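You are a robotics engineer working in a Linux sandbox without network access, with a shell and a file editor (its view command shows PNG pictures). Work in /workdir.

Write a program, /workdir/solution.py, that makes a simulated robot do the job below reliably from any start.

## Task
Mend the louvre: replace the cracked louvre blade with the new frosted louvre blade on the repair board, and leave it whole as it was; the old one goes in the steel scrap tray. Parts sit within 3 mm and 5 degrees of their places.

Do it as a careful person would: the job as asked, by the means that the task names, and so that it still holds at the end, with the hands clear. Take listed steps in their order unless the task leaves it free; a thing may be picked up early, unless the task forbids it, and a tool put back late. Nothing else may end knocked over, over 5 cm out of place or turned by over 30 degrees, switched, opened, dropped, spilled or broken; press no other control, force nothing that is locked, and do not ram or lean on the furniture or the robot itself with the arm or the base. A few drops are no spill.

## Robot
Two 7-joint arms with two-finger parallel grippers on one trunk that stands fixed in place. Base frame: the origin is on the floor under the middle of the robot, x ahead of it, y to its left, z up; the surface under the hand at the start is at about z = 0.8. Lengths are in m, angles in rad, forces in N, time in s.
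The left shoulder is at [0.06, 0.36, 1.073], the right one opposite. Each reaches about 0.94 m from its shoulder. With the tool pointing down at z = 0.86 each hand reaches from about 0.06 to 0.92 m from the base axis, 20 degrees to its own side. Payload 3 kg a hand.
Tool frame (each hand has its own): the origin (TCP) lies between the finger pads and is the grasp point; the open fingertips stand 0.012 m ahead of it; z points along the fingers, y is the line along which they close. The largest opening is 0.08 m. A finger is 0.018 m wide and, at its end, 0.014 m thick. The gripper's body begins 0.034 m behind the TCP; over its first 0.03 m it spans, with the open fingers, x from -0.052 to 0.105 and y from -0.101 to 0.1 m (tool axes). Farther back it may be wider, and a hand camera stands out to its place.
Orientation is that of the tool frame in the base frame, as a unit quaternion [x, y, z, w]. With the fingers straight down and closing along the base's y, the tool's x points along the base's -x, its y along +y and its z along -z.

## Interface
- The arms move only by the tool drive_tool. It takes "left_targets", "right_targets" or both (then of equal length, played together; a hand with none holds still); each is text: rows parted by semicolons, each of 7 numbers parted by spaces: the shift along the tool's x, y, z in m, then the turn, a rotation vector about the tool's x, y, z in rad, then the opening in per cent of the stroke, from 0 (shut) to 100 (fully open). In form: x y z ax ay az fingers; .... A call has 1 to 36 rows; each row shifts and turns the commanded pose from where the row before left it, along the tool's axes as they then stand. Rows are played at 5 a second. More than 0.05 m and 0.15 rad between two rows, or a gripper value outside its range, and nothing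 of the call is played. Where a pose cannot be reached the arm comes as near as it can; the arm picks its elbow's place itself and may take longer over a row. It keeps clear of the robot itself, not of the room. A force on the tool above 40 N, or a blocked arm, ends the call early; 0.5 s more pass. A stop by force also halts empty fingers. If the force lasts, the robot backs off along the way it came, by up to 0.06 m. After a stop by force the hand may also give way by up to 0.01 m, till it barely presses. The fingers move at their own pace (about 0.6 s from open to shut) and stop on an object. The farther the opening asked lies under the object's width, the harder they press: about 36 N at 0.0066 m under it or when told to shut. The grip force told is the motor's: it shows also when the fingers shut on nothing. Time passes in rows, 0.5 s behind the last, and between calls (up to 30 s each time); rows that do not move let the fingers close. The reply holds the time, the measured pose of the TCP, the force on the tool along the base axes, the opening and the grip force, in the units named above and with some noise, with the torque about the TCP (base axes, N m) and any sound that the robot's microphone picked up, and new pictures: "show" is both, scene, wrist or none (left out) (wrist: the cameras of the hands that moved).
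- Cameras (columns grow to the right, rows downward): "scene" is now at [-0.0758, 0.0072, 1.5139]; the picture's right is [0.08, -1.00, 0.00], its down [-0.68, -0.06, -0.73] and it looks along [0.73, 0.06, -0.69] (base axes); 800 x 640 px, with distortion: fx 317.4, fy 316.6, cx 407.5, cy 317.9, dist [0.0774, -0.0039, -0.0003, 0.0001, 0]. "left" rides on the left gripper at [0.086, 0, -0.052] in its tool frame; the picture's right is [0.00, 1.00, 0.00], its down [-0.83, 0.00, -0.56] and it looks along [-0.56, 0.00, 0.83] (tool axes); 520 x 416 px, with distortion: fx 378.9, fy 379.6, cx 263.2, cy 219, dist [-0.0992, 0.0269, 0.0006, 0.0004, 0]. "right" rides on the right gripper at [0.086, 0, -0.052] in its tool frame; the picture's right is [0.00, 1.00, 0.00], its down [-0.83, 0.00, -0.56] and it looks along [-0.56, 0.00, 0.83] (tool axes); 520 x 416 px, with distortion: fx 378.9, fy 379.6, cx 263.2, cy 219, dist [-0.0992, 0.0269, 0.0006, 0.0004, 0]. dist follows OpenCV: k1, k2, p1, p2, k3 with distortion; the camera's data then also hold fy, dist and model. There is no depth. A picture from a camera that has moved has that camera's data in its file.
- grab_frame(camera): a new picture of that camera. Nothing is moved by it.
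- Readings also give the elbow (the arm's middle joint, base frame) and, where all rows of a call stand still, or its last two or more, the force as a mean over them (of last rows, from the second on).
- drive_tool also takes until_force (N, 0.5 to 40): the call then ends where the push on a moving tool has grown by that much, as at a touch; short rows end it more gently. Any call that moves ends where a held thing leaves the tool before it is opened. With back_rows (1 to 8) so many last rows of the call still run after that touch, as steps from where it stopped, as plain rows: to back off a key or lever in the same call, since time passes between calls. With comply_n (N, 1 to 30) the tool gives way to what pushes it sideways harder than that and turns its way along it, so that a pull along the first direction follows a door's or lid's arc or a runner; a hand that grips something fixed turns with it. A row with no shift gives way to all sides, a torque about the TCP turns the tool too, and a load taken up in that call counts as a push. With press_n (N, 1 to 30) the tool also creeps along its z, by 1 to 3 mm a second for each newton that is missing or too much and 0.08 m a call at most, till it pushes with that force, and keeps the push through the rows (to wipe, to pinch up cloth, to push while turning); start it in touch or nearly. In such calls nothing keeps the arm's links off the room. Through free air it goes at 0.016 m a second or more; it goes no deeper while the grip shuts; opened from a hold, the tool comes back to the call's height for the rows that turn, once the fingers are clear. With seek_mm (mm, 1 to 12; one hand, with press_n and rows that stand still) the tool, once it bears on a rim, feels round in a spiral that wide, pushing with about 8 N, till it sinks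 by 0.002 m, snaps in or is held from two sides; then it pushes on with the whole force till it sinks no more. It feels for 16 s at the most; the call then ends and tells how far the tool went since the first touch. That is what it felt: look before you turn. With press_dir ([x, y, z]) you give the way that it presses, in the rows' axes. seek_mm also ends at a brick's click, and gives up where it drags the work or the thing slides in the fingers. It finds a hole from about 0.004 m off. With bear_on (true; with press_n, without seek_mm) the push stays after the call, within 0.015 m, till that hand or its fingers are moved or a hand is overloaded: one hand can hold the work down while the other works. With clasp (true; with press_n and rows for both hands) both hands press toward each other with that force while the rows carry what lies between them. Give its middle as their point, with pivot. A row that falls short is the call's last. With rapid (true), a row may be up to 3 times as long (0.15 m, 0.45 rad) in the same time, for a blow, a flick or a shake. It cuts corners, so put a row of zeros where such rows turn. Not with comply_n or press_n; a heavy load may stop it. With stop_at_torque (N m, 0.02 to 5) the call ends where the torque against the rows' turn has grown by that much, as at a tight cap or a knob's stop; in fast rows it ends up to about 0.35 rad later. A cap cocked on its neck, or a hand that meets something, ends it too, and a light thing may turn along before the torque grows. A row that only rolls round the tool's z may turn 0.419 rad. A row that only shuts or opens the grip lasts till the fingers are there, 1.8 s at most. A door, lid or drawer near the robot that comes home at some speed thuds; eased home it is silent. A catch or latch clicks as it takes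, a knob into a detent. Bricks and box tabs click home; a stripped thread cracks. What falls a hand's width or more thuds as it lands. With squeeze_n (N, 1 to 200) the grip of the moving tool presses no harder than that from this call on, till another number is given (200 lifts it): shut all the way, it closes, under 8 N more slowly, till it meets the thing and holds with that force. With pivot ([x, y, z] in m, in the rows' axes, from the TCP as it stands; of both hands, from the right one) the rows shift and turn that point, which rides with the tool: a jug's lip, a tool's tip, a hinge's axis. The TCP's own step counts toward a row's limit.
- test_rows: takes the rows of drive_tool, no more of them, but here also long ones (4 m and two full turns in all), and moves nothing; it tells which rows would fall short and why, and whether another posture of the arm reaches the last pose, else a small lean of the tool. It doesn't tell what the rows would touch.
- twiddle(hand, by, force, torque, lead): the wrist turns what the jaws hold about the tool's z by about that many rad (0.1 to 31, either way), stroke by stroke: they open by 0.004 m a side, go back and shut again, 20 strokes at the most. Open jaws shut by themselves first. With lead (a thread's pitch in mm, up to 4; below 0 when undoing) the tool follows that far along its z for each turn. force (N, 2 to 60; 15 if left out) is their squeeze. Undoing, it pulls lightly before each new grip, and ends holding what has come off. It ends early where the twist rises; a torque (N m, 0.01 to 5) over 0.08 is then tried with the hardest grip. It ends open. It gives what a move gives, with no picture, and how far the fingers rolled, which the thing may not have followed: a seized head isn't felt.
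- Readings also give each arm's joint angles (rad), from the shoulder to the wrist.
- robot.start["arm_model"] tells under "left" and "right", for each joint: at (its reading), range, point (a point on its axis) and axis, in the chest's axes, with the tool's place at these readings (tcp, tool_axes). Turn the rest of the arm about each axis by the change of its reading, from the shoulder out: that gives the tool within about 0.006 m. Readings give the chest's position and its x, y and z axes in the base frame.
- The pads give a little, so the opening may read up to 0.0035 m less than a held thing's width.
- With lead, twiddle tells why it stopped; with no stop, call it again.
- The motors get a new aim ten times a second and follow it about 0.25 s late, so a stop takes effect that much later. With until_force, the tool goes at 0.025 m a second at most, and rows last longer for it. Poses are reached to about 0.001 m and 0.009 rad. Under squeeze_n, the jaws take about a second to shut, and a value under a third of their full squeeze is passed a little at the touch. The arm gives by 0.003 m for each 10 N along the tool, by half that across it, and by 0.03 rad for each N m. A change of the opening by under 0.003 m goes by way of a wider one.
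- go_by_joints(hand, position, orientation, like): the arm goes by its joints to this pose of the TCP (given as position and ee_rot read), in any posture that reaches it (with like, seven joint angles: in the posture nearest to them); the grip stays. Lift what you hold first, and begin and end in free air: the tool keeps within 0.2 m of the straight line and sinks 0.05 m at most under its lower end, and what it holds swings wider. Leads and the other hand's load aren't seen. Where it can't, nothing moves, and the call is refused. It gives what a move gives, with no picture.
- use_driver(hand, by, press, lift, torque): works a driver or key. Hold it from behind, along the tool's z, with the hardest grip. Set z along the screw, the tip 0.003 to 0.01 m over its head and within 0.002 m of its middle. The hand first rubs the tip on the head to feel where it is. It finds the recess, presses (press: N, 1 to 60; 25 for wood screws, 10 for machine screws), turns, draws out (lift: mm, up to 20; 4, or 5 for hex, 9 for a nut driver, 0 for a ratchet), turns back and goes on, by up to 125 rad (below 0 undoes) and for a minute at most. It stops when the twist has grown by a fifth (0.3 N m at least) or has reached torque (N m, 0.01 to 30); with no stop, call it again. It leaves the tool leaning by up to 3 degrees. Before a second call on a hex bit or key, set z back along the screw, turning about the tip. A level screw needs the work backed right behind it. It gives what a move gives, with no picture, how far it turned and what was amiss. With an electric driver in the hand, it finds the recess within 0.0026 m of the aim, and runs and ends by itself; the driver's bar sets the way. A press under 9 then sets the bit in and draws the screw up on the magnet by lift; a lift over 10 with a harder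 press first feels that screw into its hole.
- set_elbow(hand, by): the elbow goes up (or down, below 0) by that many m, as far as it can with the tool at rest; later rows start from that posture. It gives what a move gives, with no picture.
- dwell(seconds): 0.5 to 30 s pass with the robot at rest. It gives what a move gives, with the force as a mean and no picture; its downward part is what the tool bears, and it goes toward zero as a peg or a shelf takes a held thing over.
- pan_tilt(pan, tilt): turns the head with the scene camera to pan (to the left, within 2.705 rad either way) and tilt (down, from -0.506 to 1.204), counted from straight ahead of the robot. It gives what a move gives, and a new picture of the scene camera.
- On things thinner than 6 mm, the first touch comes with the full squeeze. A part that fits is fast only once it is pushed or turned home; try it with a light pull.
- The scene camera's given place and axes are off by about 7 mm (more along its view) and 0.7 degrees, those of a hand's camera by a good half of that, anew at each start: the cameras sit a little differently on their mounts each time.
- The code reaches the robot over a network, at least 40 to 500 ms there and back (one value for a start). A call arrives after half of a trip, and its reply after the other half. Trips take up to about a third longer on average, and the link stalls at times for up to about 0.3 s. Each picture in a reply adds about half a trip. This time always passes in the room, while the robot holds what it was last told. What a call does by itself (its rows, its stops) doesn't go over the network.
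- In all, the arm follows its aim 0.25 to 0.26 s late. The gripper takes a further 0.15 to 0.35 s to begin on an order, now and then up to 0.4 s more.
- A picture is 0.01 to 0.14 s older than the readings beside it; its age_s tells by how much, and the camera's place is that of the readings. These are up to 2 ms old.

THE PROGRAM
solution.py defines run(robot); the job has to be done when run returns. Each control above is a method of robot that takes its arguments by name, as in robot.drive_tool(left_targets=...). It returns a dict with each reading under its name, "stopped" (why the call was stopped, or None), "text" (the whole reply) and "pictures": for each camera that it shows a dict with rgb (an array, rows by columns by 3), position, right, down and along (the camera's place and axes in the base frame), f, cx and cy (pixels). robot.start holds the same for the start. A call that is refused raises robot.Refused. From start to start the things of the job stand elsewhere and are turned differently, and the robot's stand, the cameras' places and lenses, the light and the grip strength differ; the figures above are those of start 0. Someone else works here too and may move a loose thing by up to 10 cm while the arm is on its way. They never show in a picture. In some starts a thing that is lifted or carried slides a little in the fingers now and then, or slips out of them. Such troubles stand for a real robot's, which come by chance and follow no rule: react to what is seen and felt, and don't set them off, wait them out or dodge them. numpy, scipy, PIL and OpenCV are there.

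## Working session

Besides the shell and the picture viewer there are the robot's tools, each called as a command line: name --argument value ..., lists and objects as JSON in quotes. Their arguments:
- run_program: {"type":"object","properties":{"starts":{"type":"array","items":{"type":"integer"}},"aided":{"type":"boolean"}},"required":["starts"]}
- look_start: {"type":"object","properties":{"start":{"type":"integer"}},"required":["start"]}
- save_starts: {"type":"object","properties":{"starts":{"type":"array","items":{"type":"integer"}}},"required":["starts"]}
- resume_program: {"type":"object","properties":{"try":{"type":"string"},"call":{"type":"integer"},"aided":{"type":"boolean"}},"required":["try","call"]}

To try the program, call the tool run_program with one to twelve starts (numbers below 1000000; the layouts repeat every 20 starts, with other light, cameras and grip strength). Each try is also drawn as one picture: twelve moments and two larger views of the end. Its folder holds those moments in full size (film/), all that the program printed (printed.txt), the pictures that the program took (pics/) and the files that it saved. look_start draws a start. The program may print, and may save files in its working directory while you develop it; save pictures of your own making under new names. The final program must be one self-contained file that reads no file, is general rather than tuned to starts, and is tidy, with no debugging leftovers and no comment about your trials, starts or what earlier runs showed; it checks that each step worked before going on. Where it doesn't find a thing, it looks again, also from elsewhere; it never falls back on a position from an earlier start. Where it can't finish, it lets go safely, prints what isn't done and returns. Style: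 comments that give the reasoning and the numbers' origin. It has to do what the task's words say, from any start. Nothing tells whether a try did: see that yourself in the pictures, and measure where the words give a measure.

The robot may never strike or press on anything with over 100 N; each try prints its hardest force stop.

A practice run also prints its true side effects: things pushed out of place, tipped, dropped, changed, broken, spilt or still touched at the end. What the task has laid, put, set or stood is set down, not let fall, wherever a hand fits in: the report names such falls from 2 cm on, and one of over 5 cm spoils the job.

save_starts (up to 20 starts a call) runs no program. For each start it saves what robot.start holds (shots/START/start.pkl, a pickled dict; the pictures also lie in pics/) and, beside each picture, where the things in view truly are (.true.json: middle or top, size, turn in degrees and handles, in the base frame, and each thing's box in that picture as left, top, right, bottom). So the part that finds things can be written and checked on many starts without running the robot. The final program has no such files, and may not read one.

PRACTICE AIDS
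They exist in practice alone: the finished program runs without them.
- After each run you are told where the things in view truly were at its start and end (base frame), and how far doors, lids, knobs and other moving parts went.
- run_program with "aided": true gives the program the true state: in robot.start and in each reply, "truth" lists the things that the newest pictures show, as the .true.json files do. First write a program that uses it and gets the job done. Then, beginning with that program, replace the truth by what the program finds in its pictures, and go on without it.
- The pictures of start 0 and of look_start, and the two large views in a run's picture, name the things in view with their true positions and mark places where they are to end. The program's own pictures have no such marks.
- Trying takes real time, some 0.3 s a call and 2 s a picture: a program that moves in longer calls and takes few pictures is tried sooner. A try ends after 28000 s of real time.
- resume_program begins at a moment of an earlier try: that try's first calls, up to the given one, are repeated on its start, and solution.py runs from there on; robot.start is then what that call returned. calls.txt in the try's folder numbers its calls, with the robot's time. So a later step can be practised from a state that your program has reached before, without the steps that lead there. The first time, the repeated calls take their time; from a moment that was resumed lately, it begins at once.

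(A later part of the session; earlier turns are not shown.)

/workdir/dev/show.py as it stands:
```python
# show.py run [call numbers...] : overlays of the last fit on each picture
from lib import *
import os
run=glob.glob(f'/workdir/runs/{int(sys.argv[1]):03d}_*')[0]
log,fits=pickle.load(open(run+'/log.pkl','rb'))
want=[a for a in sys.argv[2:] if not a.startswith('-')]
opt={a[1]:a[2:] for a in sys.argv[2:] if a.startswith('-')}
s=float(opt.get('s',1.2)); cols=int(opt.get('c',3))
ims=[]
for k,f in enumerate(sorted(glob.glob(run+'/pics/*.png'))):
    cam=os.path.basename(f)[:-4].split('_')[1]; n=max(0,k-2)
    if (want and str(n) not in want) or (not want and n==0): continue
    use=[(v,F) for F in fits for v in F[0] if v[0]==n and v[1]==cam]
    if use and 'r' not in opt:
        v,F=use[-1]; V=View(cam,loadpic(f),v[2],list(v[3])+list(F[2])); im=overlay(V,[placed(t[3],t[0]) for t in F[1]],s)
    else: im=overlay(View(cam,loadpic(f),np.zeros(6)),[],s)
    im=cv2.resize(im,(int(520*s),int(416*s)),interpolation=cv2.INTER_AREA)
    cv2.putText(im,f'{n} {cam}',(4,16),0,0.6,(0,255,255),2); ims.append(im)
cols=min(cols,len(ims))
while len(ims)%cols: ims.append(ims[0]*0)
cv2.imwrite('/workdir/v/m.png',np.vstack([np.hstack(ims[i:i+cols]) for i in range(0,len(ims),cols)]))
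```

run_program --starts '[0,10,14,15]' --aided true

```text
start 0: the program ran to its end; ended at 245 s after 112 calls; force stops 0; side effects: none; picture: runs/008_start0/film.png
truly, at the start (base frame, m): louvre frame middle [0.575, 0.14, 0.933], turned -97.0 degrees; frosted louvre blade middle [0.575, 0.14, 0.874], turned -97.0 degrees; frosted louvre blade middle [0.541, 0.33, 0.857], turned -1.0 degrees; frosted louvre blade middle [0.575, 0.14, 0.986], turned -97.0 degrees; red keeper bar middle [0.546, 0.081, 0.956], turned -97.0 degrees; cracked louvre blade middle [0.575, 0.14, 0.93], turned -97.0 degrees; steel scrap tray top [0.533, -0.09, 0.813], turned -91.0 degrees; top square of the stack middle [0.775, 0.365, 0.973], turned -89.0 degrees; stacked glass square middle [0.777, 0.365, 0.968], turned -90.0 degrees; stacked glass square middle [0.774, 0.367, 0.963], turned -90.0 degrees; stacked glass square middle [0.774, 0.366, 0.958], turned -90.0 degrees; stacked glass square middle [0.774, 0.364, 0.953], turned -89.0 degrees; stacked glass square middle [0.774, 0.365, 0.948], turned -89.0 degrees; stacked glass square middle [0.774, 0.365, 0.943], turned -89.0 degrees; stacked glass square middle [0.772, 0.365, 0.938], turned -89.0 degrees; stacked glass square middle [0.773, 0.365, 0.933], turned -89.0 degrees
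truly, at the end (base frame, m): louvre frame middle [0.575, 0.14, 0.933], turned -97.0 degrees; frosted louvre blade middle [0.575, 0.14, 0.874], turned -97.0 degrees; frosted louvre blade middle [0.575, 0.139, 0.93], turned -97.0 degrees; frosted louvre blade middle [0.575, 0.14, 0.986], turned -97.0 degrees; red keeper bar middle [0.546, 0.081, 0.955], turned -99.0 degrees; cracked louvre blade middle [0.532, -0.077, 0.815], turned 179.0 degrees; steel scrap tray top [0.533, -0.091, 0.813], turned -91.0 degrees; first square of the single glass strip middle [0.402, -0.297, 0.802], turned -91.0 degrees; second square of the single glass strip middle [0.511, -0.299, 0.802], turned -91.0 degrees; steel scrap tray middle [0.533, -0.091, 0.826], turned -91.0 degrees
40.31 808.62] -7.49 moved [ 0.6 -0.6  0.1 -0.3  0.1  2.8] sup [0.81, 0.74] 1.7s
   fit seat_keeper:660 ['l26', 'r27'] 2 at [515.64  89.17 855.66] -6.94 moved [ 0.8  0.5 -0.4 -1.7 -0.1  8.9] sup [0.96, 0.93] 1.8s
#99 t223.7 seat_keeper:661 r rows 4 at [ 525.7   85.3 1072.3] err [ 0.6  1.4  0.2 -0.7  2.9  0.3] F [-0.1, -0.2, -0.3] gap 0.0154 q [ 0.5  0.3  0.3  1.7 -0.1  1.2  1. ] 
#100 t224.8 seat_keeper:662 r rows 2 at [ 527.    84.  1073.7] err [-0.8  0.3 -1.2 -0.7  2.9  0.3] F [0.6, -1.4, -0.9] gap 0.0154 q [ 0.5  0.3  0.3  1.7 -0.1  1.2  0.9] 
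   fit seat_keeper:660 ['l28', 'r29'] 21 at [575.66 140.41 808.61] -7.48 moved [-0.1  0.1 -0.  -0.1  0.3  0.2] sup [0.79, 0.74] 1.4s
   fit seat_keeper:660 ['l28', 'r29'] 2 at [526.49  85.3  851.56] -7.04 moved [-0.6  0.7 -0.3  2.3  1.4  8.2] sup [0.97, 0.88] 1.4s
#103 t228.2 seat_keeper:661 r rows 2 at [ 526.9   84.1 1073.4] err [-0.4  0.5 -0.6 -3.1  4.1 -1.6] F [-0.4, -0.1, 0.4] gap 0.0154 q [ 0.5  0.3  0.3  1.7 -0.1  1.2  1. ] 
#104 t229.4 seat_keeper:662 r rows 2 at [ 527.    84.1 1073.5] err [-0.5  0.5 -0.7 -3.1  4.1  0.4] F [0.5, -0.4, -0.6] gap 0.0154 q [ 0.5  0.3  0.3  1.7 -0.1  1.2  1. ] 
#105 t231.7 seat_keeper:663 r rows 7 at [ 526.2   83.6 1056.4] err [ 0.2 -0.1 -1.6 -3.1  4.1  0.4] F [-0.4, 0.4, -0.4] gap 0.0154 q [ 0.5  0.3  0.3  1.7 -0.1  1.1  1. ] stopped in row 7 (right hand): the force on the tool changed by as much as was asked; the commanded pose now l
   fit seat_keeper:664 ['l30', 'r31'] 21 at [575.6  140.3  808.59] -7.51 moved [-0.  -0.1 -0.  -0.1 -0.2 -0.5] sup [0.8, 0.77] 1.5s
   fit seat_keeper:664 ['l30', 'r31'] 2 at [526.45  84.19 834.81] -6.98 moved [ 0.8 -0.6  0.6 -2.1 -1.7  9.2] sup [0.94, 0.91] 1.5s
#108 t236.0 seat_keeper:667 r rows 4 at [ 526.1   83.6 1056.4] err [ 0.1 -0.   0.   0.   0.  -2. ] F [0.2, -0.5, 0.4] gap 0.0396 q [ 0.5  0.3  0.3  1.7 -0.1  1.1  1. ] 
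#109 t237.8 seat_keeper:669 r rows 5 at [ 526.    84.5 1106.2] err [ 0.3  0.9  0.2  0.   0.  -2. ] F [-0.2, -0.4, 0.4] gap 0.0396 q [ 0.5  0.3  0.3  1.6 -0.1  1.3  1. ] 
   fit seat_keeper:670 ['l32'] 22 at [575.88 140.49 808.51] -7.41 moved [ 0.2  0.2 -0.1 -0.5  0.2  1.7] sup [0.79] 0.5s
#111 t241.5 seat_keeper:671 l rows 10 at [ 398.3  499.8 1200.7] err [ 1.7 -0.7 -0.7  6.   2.  -8. ] F [1.1, 0.1, 0.5] gap 0.0799 q [ 0.1 -0.7 -0.4  2.3 -0.2  1.5 -0.1] 
#112 t244.5 seat_keeper:672 r rows 11 at [ 400.9 -220.5 1199.8] err [-0.9 -1.   0.2  0.  -2.  -4. ] F [-0.3, -0.5, 0.2] gap 0.0396 q [ 0.3 -0.6  0.   2.3  0.   1.4  0.4]

start 10: the program ran to its end; ended at 107 s after 41 calls; force stops 0; side effects: vent keeper is still touched; picture: runs/008_start10/film.png
truly, at the start (base frame, m): louvre frame middle [0.339, -0.006, 0.933], turned -99.0 degrees; frosted louvre blade middle [0.339, -0.006, 0.874], turned -99.0 degrees; frosted louvre blade middle [0.359, 0.177, 0.857], turned 2.0 degrees; frosted louvre blade middle [0.339, -0.006, 0.986], turned -99.0 degrees; red keeper bar middle [0.308, -0.064, 0.956], turned -99.0 degrees; cracked louvre blade middle [0.339, -0.006, 0.93], turned -99.0 degrees; steel scrap tray top [0.376, -0.243, 0.813], turned -88.0 degrees; top square of the stack middle [0.625, 0.215, 0.973], turned -89.0 degrees; stacked glass square middle [0.627, 0.215, 0.968], turned -90.0 degrees; stacked glass square middle [0.624, 0.217, 0.963], turned -90.0 degrees; stacked glass square middle [0.624, 0.216, 0.958], turned -90.0 degrees; stacked glass square middle [0.624, 0.214, 0.953], turned -89.0 degrees; stacked glass square middle [0.624, 0.215, 0.948], turned -89.0 degrees; stacked glass square middle [0.624, 0.215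, 0.943], turned -89.0 degrees; stacked glass square middle [0.622, 0.215, 0.938], turned -89.0 degrees; stacked glass square middle [0.623, 0.215, 0.933], turned -89.0 degrees
truly, at the end (base frame, m): louvre frame middle [0.339, -0.006, 0.933], turned -99.0 degrees; frosted louvre blade middle [0.339, -0.006, 0.874], turned -99.0 degrees; frosted louvre blade middle [0.359, 0.177, 0.857], turned 2.0 degrees; frosted louvre blade middle [0.339, -0.006, 0.986], turned -99.0 degrees; red keeper bar middle [0.295, -0.063, 0.981], turned -100.0 degrees; cracked louvre blade middle [0.366, -0.231, 0.815], turned -177.0 degrees; steel scrap tray top [0.376, -0.245, 0.813], turned -87.0 degrees; repair board middle [0.368, -0.038, 0.819], turned -88.0 degrees; steel scrap tray middle [0.376, -0.245, 0.826], turned -87.0 degrees; first square of the single glass strip middle [0.252, -0.447, 0.802], turned -91.0 degrees; second square of the single glass strip middle [0.361, -0.449, 0.802], turned -91.0 degrees; third square of the single glass strip middle [0.47, -0.451, 0.802], turned -91.0 degrees
6  0.4  0.3  5.8 -1.4 -3.2] F [3.1, -0.6, 1.4] gap 0.0049 q [-0.1 -0.6  1.3  2.7 -0.8  0.6  0.6] 
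#29 t74.2 pull_old_blade:685 r rows 4 at [292.7   1.1 962. ] err [ 0.8  0.3 -0.2  0.1 -0.4 -2.3] F [2.3, 0.4, 2.0] gap 0.0047 q [-0.1 -0.5  1.3  2.7 -0.8  0.6  0.6] 
#30 t77.5 pull_old_blade:689 r rows 13 at [ 233.3   11.7 1003.4] err [ 0.   0.8 -1.3  1.5  5.8  0.8] F [-0.8, 0.3, -1.1] gap 0.0047 q [ 0.3 -0.6  1.2  2.7 -0.6  0.8  0.4] 
#31 t82.9 scrap_old_blade:697 r rows 23 at [ 288.  -270.3 1088.6] err [ 1.3 -0.5  0.4  3.3 -0.3  1. ] F [-0.5, -0.3, -0.9] gap 0.0047 q [ 0.3 -1.1  0.   2.9  0.1  1.3  0.2] 
   fit scrap_old_blade:698 ['r8'] 4 at [ 367.32 -245.19  809.12] 2.56 moved [-0.8  0.8  0.1  0.1 -0.1 -4.4] sup [0.49] 0.2s
#33 t87.0 scrap_old_blade:701 r rows 13 at [ 367.  -241.2  886.8] err [ 0.1 -0.  -0.4  1.7 -1.  -1.8] F [0.6, 0.1, -2.4] gap 0.0045 q [ 0.9 -0.3 -0.7  2.9  0.9  0.5 -0.7] 
#34 t88.3 scrap_old_blade:702 r rows 5 at [ 367.2 -240.3  884.3] err [-0.1  7.3 -9.3  1.7 -1.  -1.8] F [-1.0, 0.4, -2.3] gap 0.0045 q [ 0.9 -0.3 -0.7  2.9  0.9  0.5 -0.7] stopped in row 3 (right hand): the force on the tool changed by as much as was asked; the commanded pose now l
#35 t92.6 scrap_old_blade:709 r rows 18 at [ 368.2 -259.9  845.1] err [-0.2  2.5 -2.1 13.  -0.3  3.7] F [-3.5, 4.1, 14.3] gap 0.0268 q [ 0.9 -0.1 -0.7  2.9  1.   0.4 -0.7] 
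   TRUTH steel scrap tray [ 376. -245.  -87.]
#36 t94.5 scrap_old_blade:710 r rows 6 at [ 367.9 -270.2  859.9] err [ 0.5 -0.6  0.2  0.9 -0.1  1.6] F [0.4, 0.3, 0.4] gap 0.0298 q [ 0.8 -0.2 -0.7  2.9  0.8  0.4 -0.6] 
#37 t97.0 scrap_old_blade:711 r rows 9 at [ 288.8 -269.7 1088.7] err [-0.4 -1.   0.3  1.4 -0.1  2.6] F [0.0, -0.5, -0.6] gap 0.0298 q [ 0.3 -1.1 -0.   2.9  0.1  1.3  0.3] 
#39 t99.5 scrap_old_blade:713 r rows 7 at [ 398.4 -364.3 1201.1] err [ 1.6  1.4 -1.1 -6.   2.  -2. ] F [0.0, -1.3, -0.6] gap 0.0298 q [ 0.2 -0.7 -0.2  2.4 -0.1  1.5  0.1] 
#40 t104.3 seat_keeper:656 l rows 20 at [ 272.4  -59.2 1081.6] err [ 2.8 -1.8 -2.4 -2.6 -4.7  4.1] F [-0.1, -0.5, -1.3] gap 0.016 q [ 1.2 -0.2 -0.1  2.3 -0.   1.1  1. ] 
   SAID 41 ['right hand out of reach, approached as far as the arm can: row 8 (row 8: joint 2, 4 at its end (1 is at the shoulder); short by 0.02 m and 0.07 rad)']
#41 t107.2 seat_keeper:658 r rows 10 at [ 223.7 -232.5 1104.4] err [ -8.1 -46.4 -22.5  34.2  78.9 168.7] F [0.5, 0.0, -0.1] gap 0.0799 q [-0.  -1.7  0.3  3.   0.6  1.6 -0.7] 
Not done: the right hand did not get where it was sent (out of reach)

start 14: the program ran to its end; ended at 39 s after 15 calls; force stops 0; side effects: none; picture: runs/008_start14/film.png
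truly, at the start (base frame, m): louvre frame middle [0.49, 0.032, 0.933], turned -65.0 degrees; frosted louvre blade middle [0.49, 0.032, 0.874], turned -65.0 degrees; frosted louvre blade middle [0.483, 0.223, 0.857], turned 2.0 degrees; frosted louvre blade middle [0.49, 0.032, 0.986], turned -65.0 degrees; red keeper bar middle [0.496, -0.034, 0.956], turned -65.0 degrees; cracked louvre blade middle [0.49, 0.032, 0.93], turned -65.0 degrees; steel scrap tray top [0.495, -0.197, 0.813], turned -88.0 degrees; top square of the stack middle [0.725, 0.265, 0.973], turned -89.0 degrees; stacked glass square middle [0.727, 0.265, 0.968], turned -90.0 degrees; stacked glass square middle [0.724, 0.267, 0.963], turned -90.0 degrees; stacked glass square middle [0.724, 0.266, 0.958], turned -90.0 degrees; stacked glass square middle [0.724, 0.264, 0.953], turned -89.0 degrees; stacked glass square middle [0.724, 0.265, 0.948], turned -89.0 degrees; stacked glass square middle [0.724, 0.265, 0.943], turned -89.0 degrees; stacked glass square middle [0.722, 0.265, 0.938], turned -89.0 degrees; stacked glass square middle [0.723, 0.265, 0.933], turned -89.0 degrees
truly, at the end (base frame, m): louvre frame middle [0.49, 0.032, 0.933], turned -65.0 degrees; frosted louvre blade middle [0.49, 0.032, 0.874], turned -65.0 degrees; frosted louvre blade middle [0.483, 0.223, 0.857], turned 2.0 degrees; frosted louvre blade middle [0.49, 0.032, 0.986], turned -65.0 degrees; red keeper bar middle [0.496, -0.034, 0.956], turned -65.0 degrees; cracked louvre blade middle [0.49, 0.032, 0.93], turned -65.0 degrees; steel scrap tray top [0.495, -0.197, 0.813], turned -88.0 degrees; repair board middle [0.489, 0.008, 0.819], turned -88.0 degrees; steel scrap tray middle [0.495, -0.197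, 0.826], turned -88.0 degrees; leaflet middle [0.787, -0.062, 0.933], turned -102.0 degrees; first square of the single glass strip middle [0.352, -0.397, 0.802], turned -91.0 degrees; second square of the single glass strip middle [0.461, -0.399, 0.802], turned -91.0 degrees; top square of the stack middle [0.725, 0.265, 0.973], turned -89.0 degrees; stacked glass square middle [0.727, 0.265, 0.968], turned -90.0 degrees; stacked glass square middle [0.724, 0.267, 0.963], turned -90.0 degrees; stacked glass square middle [0.724, 0.266, 0.958], turned -90.0 degrees
p [0.85] 0.6s
#4 t13.1 survey:607 r rows 16 at [ 394.3  -50.5 1015.4] err [ 0.6  0.4  0.5  0.7 -2.9 -0.7] F [0.0, 0.2, 0.0] gap 0.0802 q [-0.5 -0.8  1.2  2.9 -0.6 -0.5 -0.4] 
   fit survey:608 ['r2'] 22 at [491.16  28.9  809.01] 25.14 moved [-1.7  1.5  0.   0.3 -0.1 11.7] sup [0.54] 0.5s
#6 t18.3 survey:611 r rows 20 at [ 412.3 -227.9 1157.6] err [-0.8 -0.2 -0.7 -2.6  3.1 -2.3] F [-0.1, 0.4, -0.6] gap 0.0802 q [ 0.1 -0.4  0.1  2.2  0.2  1.6  0.2] 
   fit survey:612 ['r3'] 4 at [ 497.29 -204.54  809.01] 0.79 moved [ 6.1  6.6  0.   0.   0.1 13.7] sup [0.45] 0.2s
#8 t20.2 survey:613 r rows 5 at [ 400.9 -330.9 1200.2] err [-0.9  0.2 -0.2  0.   2.  -6. ] F [0.3, 0.8, -0.1] gap 0.0802 q [ 0.  -0.7  0.   2.4  0.   1.5  0.1] 
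#9 t23.1 survey:606 l rows 12 at [ 367.4   30.2 1131.7] err [ 0.3 -0.7  0.6  0.2  1.6  1.5] F [-0.5, -0.1, 0.6] gap 0.0798 q [ 0.1 -0.5  0.6  2.4  0.3  1.1  1. ] 
   fit survey:606 ['l4'] 22 at [492.85  32.12 808.99] 24.83 moved [ 2.9  2.2 -0.  -0.  -0.1 -5.4] sup [0.85] 0.4s
#11 t27.4 survey:607 l rows 16 at [ 368.7    7.7 1015.7] err [ 0.  -0.3  0.2 -1.6  2.5  5.2] F [-0.1, 0.1, 0.0] gap 0.0798 q [-0.  -0.2  1.1  2.5 -0.9  1.   0.6] 
   fit survey:608 ['l5'] 22 at [494.07  30.99 808.99] 25.05 moved [ 0.6 -1.5  0.   0.2  0.3  3.9] sup [0.41] 0.4s
   fit survey:608 ['l5'] 22 at [492.24  31.33 808.98] 26.02 moved [  1.2  -1.   -0.   -0.   -0.  -24.2] sup [0.51] 0.4s
#13 t35.0 survey:614 l rows 15 at [ 362.2    0.1 1128.9] err [ 0.5 -0.9  0.1 -1.6 -0.3  0. ] F [0.2, 0.0, -0.5] gap 0.0798 q [ 0.  -0.4  0.8  2.2  0.3  1.2  1.1] 
   fit survey:616 ['r1', 'r2', 'l4', 'l5'] 22 at [489.69  32.3  809.21] 24.9 moved [ -1.9   2.    0.2   1.3   0.6 -19.5] sup [0.85, 0.74, 0.46, 0.46] 2.1s
   mounts {'left': (array([-1.11, -1.97, -3.89, -8.06,  6.7 ,  4.39]), array([0.24, 0.25, 0.15, 0.85, 0.87, 1.11])), 'right': (array([ 2.78, -1.59,  0.38, -0.63,  3.78, -7.36]), array([0.17, 0.19, 0.14, 0.7 , 0.59, 1.14]))}
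#14 t38.7 lift_keeper:637 l rows 6 at [ 479.6  -42.1 1105.3] err [-0.6 -0.6  0.8 -4.6  0.2 -1. ] F [-0.3, 0.0, -1.0] gap 0.04 q [-0.1  0.1  0.9  1.9 -0.1  1.2  1.3] 
   fit lift_keeper:638 ['l6'] 22 at [488.02  32.39 808.78] 24.91 moved [-1.5  0.8 -0.4  0.9 -0.9  0.2] sup [0.43] 0.4s
   fit lift_keeper:638 ['l6'] 22 at [488.01  32.39 808.78] 24.9 moved [ 1.7  0.5 -0.4  0.9 -0.9 -0. ] sup [0.42] 0.4s
   fit lift_keeper:638 ['l6'] 22 at [488.    32.39 808.78] 24.91 moved [ 1.2  0.3 -0.4  0.9 -0.9  0.1] sup [0.42] 0.4s
Not done: the louvre was not seen

start 15: the program ran to its end; ended at 120 s after 52 calls; force stops 0; side effects: vent keeper is still touched; picture: runs/008_start15/film.png
truly, at the start (base frame, m): louvre frame middle [0.35, 0.097, 0.933], turned -78.0 degrees; frosted louvre blade middle [0.35, 0.098, 0.874], turned -78.0 degrees; frosted louvre blade middle [0.377, 0.29, 0.857], turned -2.0 degrees; frosted louvre blade middle [0.35, 0.098, 0.986], turned -78.0 degrees; red keeper bar middle [0.342, 0.032, 0.956], turned -78.0 degrees; cracked louvre blade middle [0.35, 0.098, 0.93], turned -78.0 degrees; steel scrap tray top [0.361, -0.129, 0.813], turned -92.0 degrees; top square of the stack middle [0.625, 0.366, 0.973], turned -89.0 degrees; stacked glass square middle [0.627, 0.365, 0.968], turned -90.0 degrees; stacked glass square middle [0.624, 0.367, 0.963], turned -90.0 degrees; stacked glass square middle [0.624, 0.366, 0.958], turned -90.0 degrees; stacked glass square middle [0.624, 0.364, 0.953], turned -89.0 degrees; stacked glass square middle [0.624, 0.365, 0.948], turned -89.0 degrees; stacked glass square middle [0.624, 0.366, 0.943], turned -89.0 degrees; stacked glass square middle [0.622, 0.365, 0.938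], turned -89.0 degrees; stacked glass square middle [0.623, 0.366, 0.933], turned -89.0 degrees
truly, at the end (base frame, m): louvre frame middle [0.35, 0.098, 0.933], turned -78.0 degrees; frosted louvre blade middle [0.35, 0.098, 0.874], turned -78.0 degrees; frosted louvre blade middle [0.377, 0.291, 0.857], turned -2.0 degrees; frosted louvre blade middle [0.35, 0.098, 0.986], turned -78.0 degrees; red keeper bar middle [0.343, 0.034, 0.968], turned -77.0 degrees; cracked louvre blade middle [0.359, -0.115, 0.815], turned 178.0 degrees; steel scrap tray top [0.361, -0.129, 0.813], turned -92.0 degrees; steel scrap tray middle [0.361, -0.129, 0.826], turned -92.0 degrees; repair board middle [0.369, 0.076, 0.819], turned -92.0 degrees; first square of the single glass strip middle [0.252, -0.297, 0.802], turned -91.0 degrees; second square of the single glass strip middle [0.361, -0.299, 0.802], turned -91.0 degrees; third square of the single glass strip middle [0.47, -0.301, 0.802], turned -91.0 degrees; leaflet middle [0.663, 0.037, 0.933], turned -91.0 degrees; single glass square middle [0.258, -0.467, 0.802], turned -83.0 degrees; fourth square of the single glass strip middle [0.579, -0.302, 0.802], turned -91.0 degrees
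3  0.3 -0.6] 
#37 t98.9 scrap_old_blade:711 r rows 9 at [ 278.3 -144.3 1087. ] err [ 2.3 -1.2  1.9  1.  -6.2 -1.2] F [1.3, 0.4, -0.7] gap 0.0293 q [ 0.6 -0.9  0.2  2.8  0.2  1.2  0.6] 
#39 t101.3 scrap_old_blade:713 r rows 7 at [ 401.3 -259.4 1200.4] err [-1.3  1.7 -0.4  2.  -2.   4. ] F [0.2, 0.1, 0.1] gap 0.0293 q [ 0.4 -0.6 -0.1  2.3 -0.1  1.4  0.4] 
#40 t106.1 seat_keeper:656 l rows 20 at [ 313.7   25.  1077.4] err [-2.  -1.1  0.6 -2.  -6.6  3.5] F [0.4, -0.4, 0.6] gap 0.0153 q [ 0.2 -0.5  0.7  2.5  0.4  1.1  0.8] 
#41 t109.2 seat_keeper:658 r rows 12 at [ 278.9 -140.1 1078. ] err [ 1.3  0.8  1.3  1.9  3.2 -1. ] F [0.3, 0.1, 0.1] gap 0.0801 q [ 0.9 -1.1 -0.3  3.  -0.   0.8 -0.6] 
   fit seat_keeper:660 ['l10', 'r11'] 20 at [350.12 101.4  807.9 ] 11.34 moved [ 0.2  2.6 -0.1 -0.2  0.3  0.9] sup [0.58, 0.66] 1.0s
   fit seat_keeper:660 ['l10', 'r11'] 2 at [314.7   28.13 855.75] 9.55 moved [ -1.2   0.5   0.2 -11.5   8.9 -26.9] sup [0.84, 0.68] 1.0s
#44 t112.4 seat_keeper:661 l rows 4 at [ 322.5   26.5 1071. ] err [-1.2 -0.9  0.5 -4.3 -1.4 -0.9] F [-1.4, 0.1, -0.9] gap 0.0153 q [ 0.1 -0.5  0.7  2.4  0.3  1.1  0.9] 
#45 t113.5 seat_keeper:662 l rows 2 at [ 321.3   27.1 1071.3] err [-0.2 -0.1  0.2 -3.9 -5.3 -1. ] F [0.4, 0.0, -0.7] gap 0.0153 q [ 0.1 -0.5  0.7  2.5  0.3  1.1  0.9] 
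   fit seat_keeper:660 ['l12', 'r13'] 20 at [350.54 101.9  807.73] 11.25 moved [ 0.5  0.4 -0.2 -0.9  0.6 -1.6] sup [0.67, 0.62] 1.1s
   fit seat_keeper:660 ['l12', 'r13'] 2 at [323.61  34.34 850.06] 9.94 moved [  0.6   0.8   0.3   4.9   0.5 -25.4] sup [0.87, 0.75] 1.2s
#48 t116.4 seat_keeper:661 l rows 2 at [ 321.4   28.1 1071.2] err [-0.5 -0.1 -0.1 -1.5 -4.8  0.8] F [-0.1, -0.1, -0.7] gap 0.0153 q [ 0.1 -0.5  0.7  2.5  0.3  1.1  0.9] 
#49 t117.5 seat_keeper:662 l rows 2 at [ 320.2   28.1 1070.9] err [ 0.7  0.2  0.2 -1.5 -4.8  0.8] F [-0.7, 0.2, -1.5] gap 0.0153 q [ 0.1 -0.5  0.7  2.5  0.3  1.1  0.9] 
#50 t118.9 seat_keeper:663 l rows 6 at [ 321.    28.  1067.6] err [ -0.3  -0.  -14.5  -1.5  -4.8   0.8] F [0.3, -0.5, 1.0] gap 0.0153 q [ 0.1 -0.5  0.7  2.5  0.3  1.1  0.9] stopped in row 3 (left hand): the force on the tool changed by as much as was asked; the commanded pose now li
   fit seat_keeper:664 ['l14', 'r15'] 20 at [350.34 101.71 807.64] 11.18 moved [-0.2 -0.1 -0.1 -0.7  0.5 -1.2] sup [0.68, 0.63] 1.1s
   fit seat_keeper:664 ['l14', 'r15'] 2 at [323.25  33.42 845.9 ] 10.57 moved [ -0.2  -0.   -0.4  -0.3   1.7 -11. ] sup [0.82, 0.7] 1.2s
Not done: the keeper would not go in
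```

```bash
cd /workdir/dev; sed -i "s#run=glob.glob(f'/workdir/runs/{int(sys.argv\[1\]):03d}_\*')\[0\]#run='/workdir/runs/%03d_start%s'%(int(sys.argv[1].split('/')[0]),sys.argv[1].split('/')[1])#" show.py; python3 show.py 8/14 1 2 4 5 6 3 -s1.25; cp ../v/m.png ../v/m2.png; python3 show.py 8/15 1 2 4 5 14 15 -s1.25; grep -E "fit survey|mounts" ../runs/008_start15/printed.txt ../runs/008_start14/printed.txt ../runs/008_start10/printed.txt| cut -c1-330
```

```text
../runs/008_start15/printed.txt:   fit survey:606 ['r1'] 22 at [348.16  95.4  809.01] 11.46 moved [ -0.4   2.7   0.   -0.   -0.1 -29.6] sup [0.77] 0.5s
../runs/008_start15/printed.txt:   fit survey:608 ['r2'] 22 at [346.72  93.91 809.01] 11.8 moved [-1.7 -1.2  0.   0.2 -0.1  5.9] sup [0.69] 0.5s
../runs/008_start15/printed.txt:   fit survey:612 ['r3'] 4 at [ 349.41 -142.4   809.  ] -1.51 moved [  2.7   3.7  -0.    0.    0.  -26.4] sup [0.2] 0.1s
../runs/008_start15/printed.txt:   fit survey:612 ['r3'] 4 at [ 369.85 -129.34  809.01] -1.94 moved [  0.1   3.4  -0.   -0.1  -0.  -12.8] sup [0.54] 0.2s
../runs/008_start15/printed.txt:   fit survey:606 ['l4'] 22 at [350.01  91.51 809.02] 11.6 moved [ 2.7 -3.   0.   0.1  0.  -3.4] sup [0.36] 0.5s
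../runs/008_start15/printed.txt:   fit survey:606 ['l4'] 22 at [351.51 101.99 809.02] 11.66 moved [ 3.1  1.   0.  -0.   0.2 -2.4] sup [0.75] 0.5s
../runs/008_start15/printed.txt:   fit survey:608 ['l5'] 22 at [348.14 100.62 809.02] 11.11 moved [-3.6 -0.7  0.  -0.1 -0.1 -9.6] sup [0.51] 0.4s
../runs/008_start15/printed.txt:   fit survey:616 ['r1', 'r2', 'l4', 'l5'] 22 at [349.6   99.89 808.03] 10.82 moved [ 1.3 -1.  -1.  -0.1  0.8 -5. ] sup [0.68, 0.46, 0.72, 0.31] 2.5s
../runs/008_start15/printed.txt:   mounts {'left': (array([  3.59,  -2.48,   1.54,  -6.29, -14.38,  13.96]), array([0.25, 0.25, 0.2 , 0.86, 0.92, 1.38])), 'right': (array([ 1.16, -0.07,  6.74,  8.75,  5.23,  5.79]), array([0.22, 0.29, 0.21, 0.96, 0.81, 1.33]))}
../runs/008_start14/printed.txt:   fit survey:606 ['r1'] 22 at [484.86  15.02 809.01] 22.49 moved [ -3.1  -1.3   0.    0.    0.  -18.1] sup [0.24] 0.4s
../runs/008_start14/printed.txt:   fit survey:606 ['r1'] 22 at [493.31  28.18 809.  ] 24.47 moved [ 5.   0.3  0.   0.1  0.1 16.4] sup [0.85] 0.6s
../runs/008_start14/printed.txt:   fit survey:608 ['r2'] 22 at [491.16  28.9  809.01] 25.14 moved [-1.7  1.5  0.   0.3 -0.1 11.7] sup [0.54] 0.5s
../runs/008_start14/printed.txt:   fit survey:612 ['r3'] 4 at [ 497.29 -204.54  809.01] 0.79 moved [ 6.1  6.6  0.   0.   0.1 13.7] sup [0.45] 0.2s
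../runs/008_start14/printed.txt:   fit survey:606 ['l4'] 22 at [492.85  32.12 808.99] 24.83 moved [ 2.9  2.2 -0.  -0.  -0.1 -5.4] sup [0.85] 0.4s
../runs/008_start14/printed.txt:   fit survey:608 ['l5'] 22 at [494.07  30.99 808.99] 25.05 moved [ 0.6 -1.5  0.   0.2  0.3  3.9] sup [0.41] 0.4s
../runs/008_start14/printed.txt:   fit survey:608 ['l5'] 22 at [492.24  31.33 808.98] 26.02 moved [  1.2  -1.   -0.   -0.   -0.  -24.2] sup [0.51] 0.4s
../runs/008_start14/printed.txt:   fit survey:616 ['r1', 'r2', 'l4', 'l5'] 22 at [489.69  32.3  809.21] 24.9 moved [ -1.9   2.    0.2   1.3   0.6 -19.5] sup [0.85, 0.74, 0.46, 0.46] 2.1s
../runs/008_start14/printed.txt:   mounts {'left': (array([-1.11, -1.97, -3.89, -8.06,  6.7 ,  4.39]), array([0.24, 0.25, 0.15, 0.85, 0.87, 1.11])), 'right': (array([ 2.78, -1.59,  0.38, -0.63,  3.78, -7.36]), array([0.17, 0.19, 0.14, 0.7 , 0.59, 1.14]))}
../runs/008_start10/printed.txt:   fit survey:606 ['r1'] 22 at [339.73 -16.91 809.  ] -8.01 moved [-4.  -2.8 -0.   0.1 -0.2  5.6] sup [0.25] 0.6s
../runs/008_start10/printed.txt:   fit survey:606 ['r1'] 22 at [338.68  -7.45 809.  ] -8.77 moved [ 5.8  1.6 -0.   0.   0.1 13.3] sup [0.88] 0.5s
../runs/008_start10/printed.txt:   fit survey:608 ['r2'] 22 at [341.65  -5.93 809.  ] -9.29 moved [ 2.7  2.   0.  -0.2  0.  -9. ] sup [0.79] 0.4s
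../runs/008_start10/printed.txt:   fit survey:612 ['r3'] 4 at [ 343.68 -245.59  809.01] 1.82 moved [ 2.   0.3  0.   0.   0.  31.8] sup [0.34] 0.1s
../runs/008_start10/printed.txt:   fit survey:612 ['r3'] 4 at [ 368.19 -245.89  809.02] 2.81 moved [ 1.9 -1.   0.   0.1  0.2  7.2] sup [0.63] 0.2s
../runs/008_start10/printed.txt:   fit survey:606 ['l4'] 22 at [339.57  -6.79 808.99] -9.12 moved [-1.9 -1.2 -0.  -0.  -0.   2.9] sup [0.82] 0.3s
../runs/008_start10/printed.txt:   fit survey:608 ['l5'] 22 at [340.41  -7.02 808.99] -9.1 moved [ 0.9 -0.1 -0.   0.   0.   0.4] sup [0.81] 0.7s
../runs/008_start10/printed.txt:   fit survey:616 ['r1', 'r2', 'l4', 'l5'] 22 at [338.8   -5.77 809.03] -9.24 moved [-1.8  1.   0.   0.2 -0.7 -2.5] sup [0.88, 0.79, 0.74, 0.79] 1.9s
../runs/008_start10/printed.txt:   mounts {'left': (array([ 0.51,  0.46, -2.97, -2.79,  1.72,  1.26]), array([0.17, 0.19, 0.11, 0.67, 0.65, 0.98])), 'right': (array([ 3.41,  0.33, -1.32, -5.1 , -5.46,  4.42]), array([0.15, 0.17, 0.12, 0.64, 0.55, 0.99]))}
```

View /workdir/v/m.png

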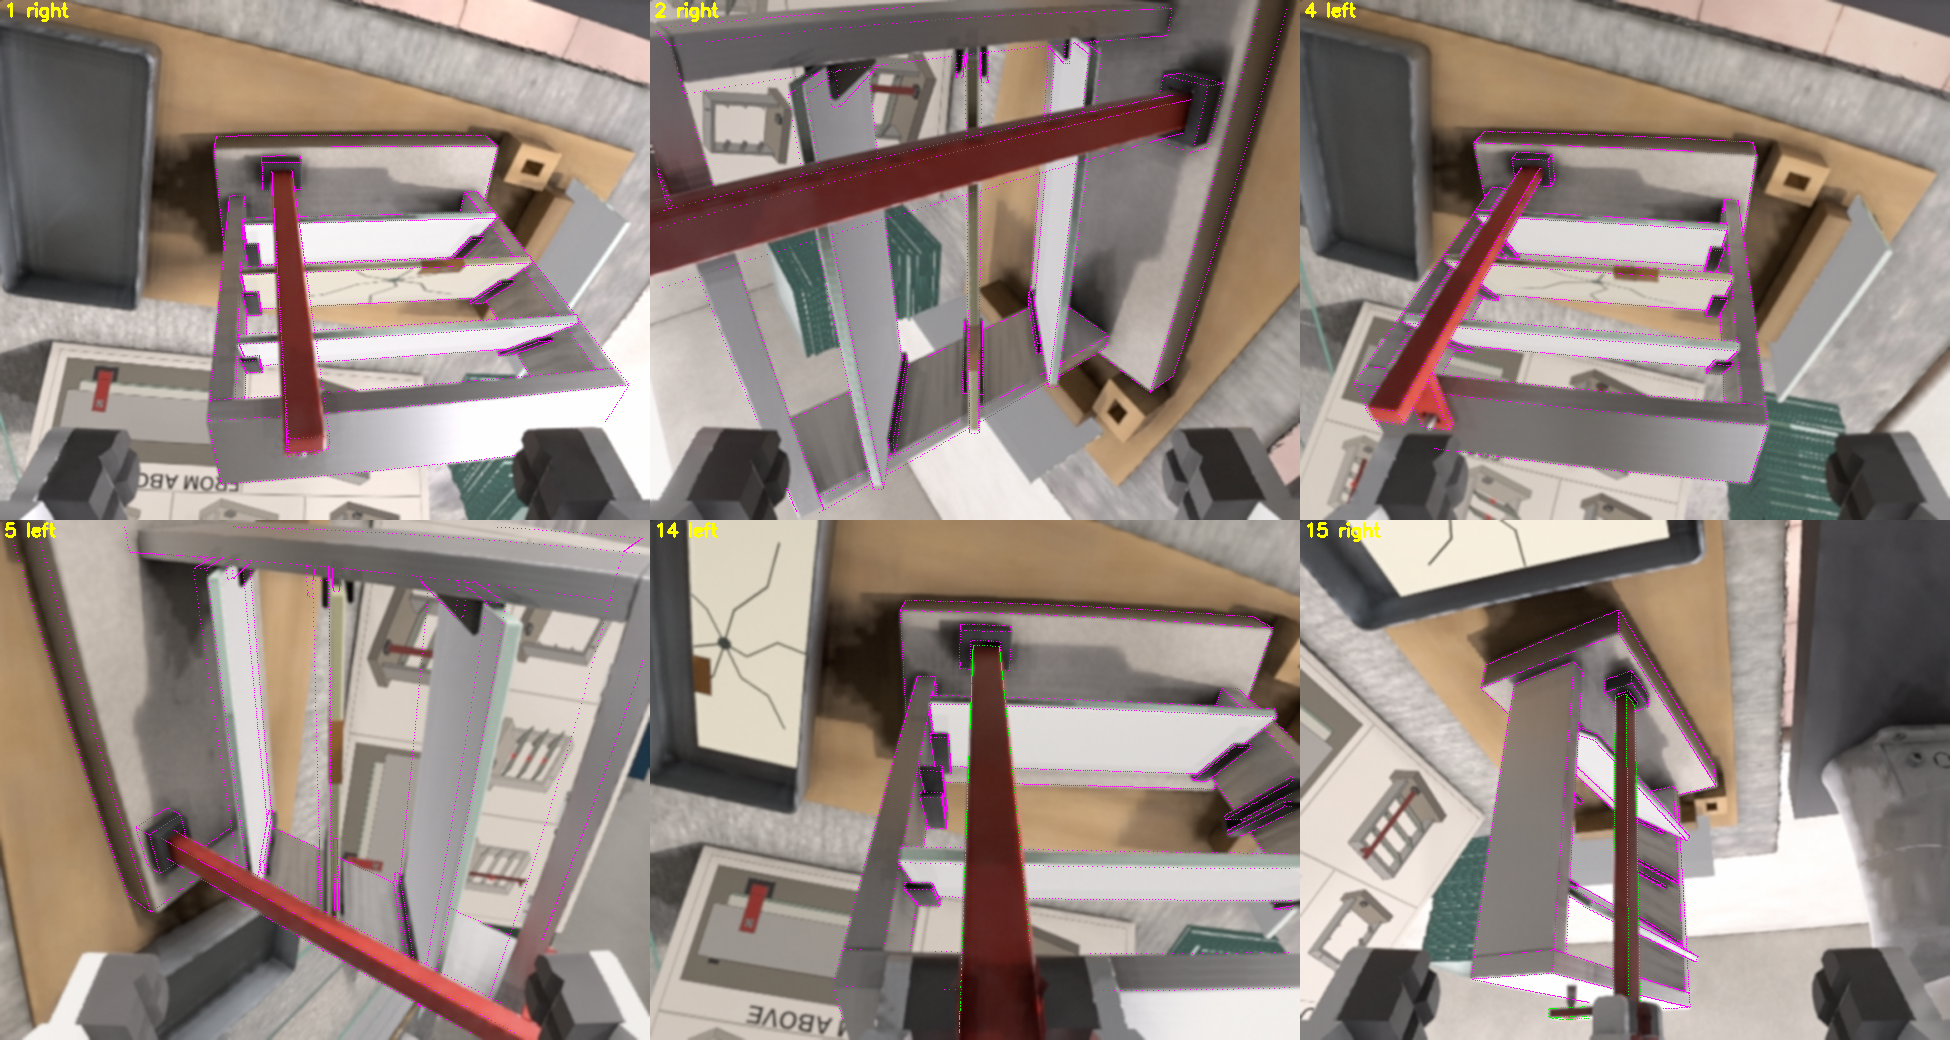

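```bash
cd /workdir/dev; python3 show.py 8/0 3 8 -s1.7 -c2; cp ../v/m.png ../v/a.png; python3 show.py 8/10 3 8 -s1.7 -c2; python3 - <<'E'
import cv2,numpy as np
cv2.imwrite('/workdir/v/m.png',np.vstack([cv2.imread('/workdir/v/a.png'),cv2.imread('/workdir/v/m.png')]))
E
grep -E "scrap_old|pull_old" ../runs/008_start0/printed.txt | cut -c1-200
```

```text
#22 t66.4 pull_old_blade:677 r rows 25 at [510.1 148.5 974.9] err [ 0.9  0.7 -0.2  0.4  2.9  2.2] F [-0.8, -1.2, 0.6] gap 0.0195 q [ 0.9  0.4  0.2  1.9 -1.5  1.   0.7] 
   fit pull_old_blade:679 ['r7'] 21 at [575.61 140.42 808.72] -7.43 moved [-0.  -0.4  0.1  0.3 -0.3  2.7] sup [0.81] 0.3s
#24 t68.3 pull_old_blade:680 r rows 2 at [526.  147.1 964. ] err [-0.4  0.5 -0.7  0.2  0.  -0.1] F [0.2, -1.2, 0.0] gap 0.0195 q [ 0.9  0.5  0.2  1.9 -1.6  1.   0.7] 
#25 t69.5 pull_old_blade:681 r rows 2 at [527.1 147.2 963.9] err [-0.6  0.1  0.3  0.2  0.  -0.1] F [0.3, -0.7, -0.1] gap 0.0195 q [ 0.9  0.5  0.2  1.9 -1.6  1.   0.7] 
#26 t71.8 pull_old_blade:682 r rows 8 at [544.7 143.7 952.1] err [ 0.6 -0.6 -0.1  0.2  0.  -0.1] F [0.3, -0.3, -0.2] gap 0.0195 q [ 0.8  0.5  0.1  1.9 -1.6  1.   0.7] 
#27 t74.9 pull_old_blade:683 r rows 4 at [543.7 143.8 951. ] err [  0.6   0.8  -0.6 -10.8  -2.9  -0.5] F [-2.2, 1.0, 0.5] gap 0.0062 q [ 0.8  0.5  0.1  1.9 -1.6  1.   0.7] 
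#28 t77.7 pull_old_blade:684 r rows 10 at [531.1 145.1 961.4] err [ 1.  -0.4  1.2  1.7  1.2 -1.6] F [-1.4, -0.7, -1.6] gap 0.0049 q [ 0.8  0.5  0.2  1.9 -1.4  0.9  0.5] 
#29 t79.3 pull_old_blade:685 r rows 4 at [530.7 144.8 961.4] err [ 1.3 -0.2  0.9  2.9 -0.1 -0.9] F [2.1, -0.5, -0.1] gap 0.0049 q [ 0.8  0.5  0.2  1.9 -1.4  0.9  0.5] 
#30 t82.8 pull_old_blade:689 r rows 14 at [ 472.3  153.8 1002.8] err [-0.1 -0.2  0.8 -1.4  0.7 -3. ] F [-0.2, -0.6, -2.0] gap 0.0049 q [ 0.8  0.3  0.2  2.  -1.3  1.   0.5] 
#31 t87.8 scrap_old_blade:697 r rows 21 at [ 455.2 -119.6 1089.8] err [-2.1 -2.4 -1.   3.4 -1.1 -0.7] F [-0.6, 0.0, -0.4] gap 0.0049 q [ 0.3 -0.3  0.2  2.4  0.1  1.   0.5] 
   fit scrap_old_blade:698 ['r8'] 4 at [533.64 -91.65 809.05] -1.16 moved [-0.1  7.   0.   0.2  0.   0.5] sup [0.42] 0.1s
   fit scrap_old_blade:698 ['r8'] 4 at [533.62 -88.78 809.04] -1.08 moved [ 1.4  1.5  0.   0.   0.  19.3] sup [0.58] 0.1s
#33 t92.6 scrap_old_blade:701 r rows 14 at [534.5 -85.1 885.6] err [-0.8 -0.9  0.4 -0.2  1.5  0.6] F [-0.8, 0.8, -1.2] gap 0.0049 q [ 0.4  0.3  0.1  2.3  1.1  0.6 -0.5] 
#34 t94.4 scrap_old_blade:702 r rows 5 at [535.  -85.2 878.4] err [-1.3  2.9 -5.3  1.7 -0.4 -0.1] F [0.2, -0.3, -0.7] gap 0.0049 q [ 0.4  0.3  0.1  2.3  1.1  0.6 -0.5] stopped in row 5 (right hand): t
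#35 t98.8 scrap_old_blade:709 r rows 18 at [ 533.2 -104.6  844.3] err [ 0.1  1.2 -1.9  5.3  0.1 -0.4] F [-2.8, 2.0, 7.2] gap 0.0287 q [ 0.5  0.3  0.   2.3  1.   0.5 -0.4] 
#36 t100.7 scrap_old_blade:710 r rows 6 at [ 532.9 -113.6  859.9] err [ 0.3 -0.4  0.2 -1.   0.1 -0.3] F [-1.4, -0.3, -0.1] gap 0.0292 q [ 0.5  0.3 -0.   2.3  0.9  0.5 -0.4] 
#37 t103.3 scrap_old_blade:711 r rows 9 at [ 452.4 -108.1 1087.2] err [ 0.9 -0.9  1.8 -0.6  0.8 -0.7] F [0.2, 0.5, -0.4] gap 0.0292 q [ 0.5 -0.3  0.1  2.3  0.1  1.   0.5] 
#39 t105.7 scrap_old_blade:713 r rows 6 at [ 400.5 -220.8 1198.6] err [-0.5 -1.2  1.4 -2.   4.  -2. ] F [-0.9, 0.0, 0.4] gap 0.0292 q [ 0.4 -0.6 -0.   2.3 -0.   1.4  0.4] 
```

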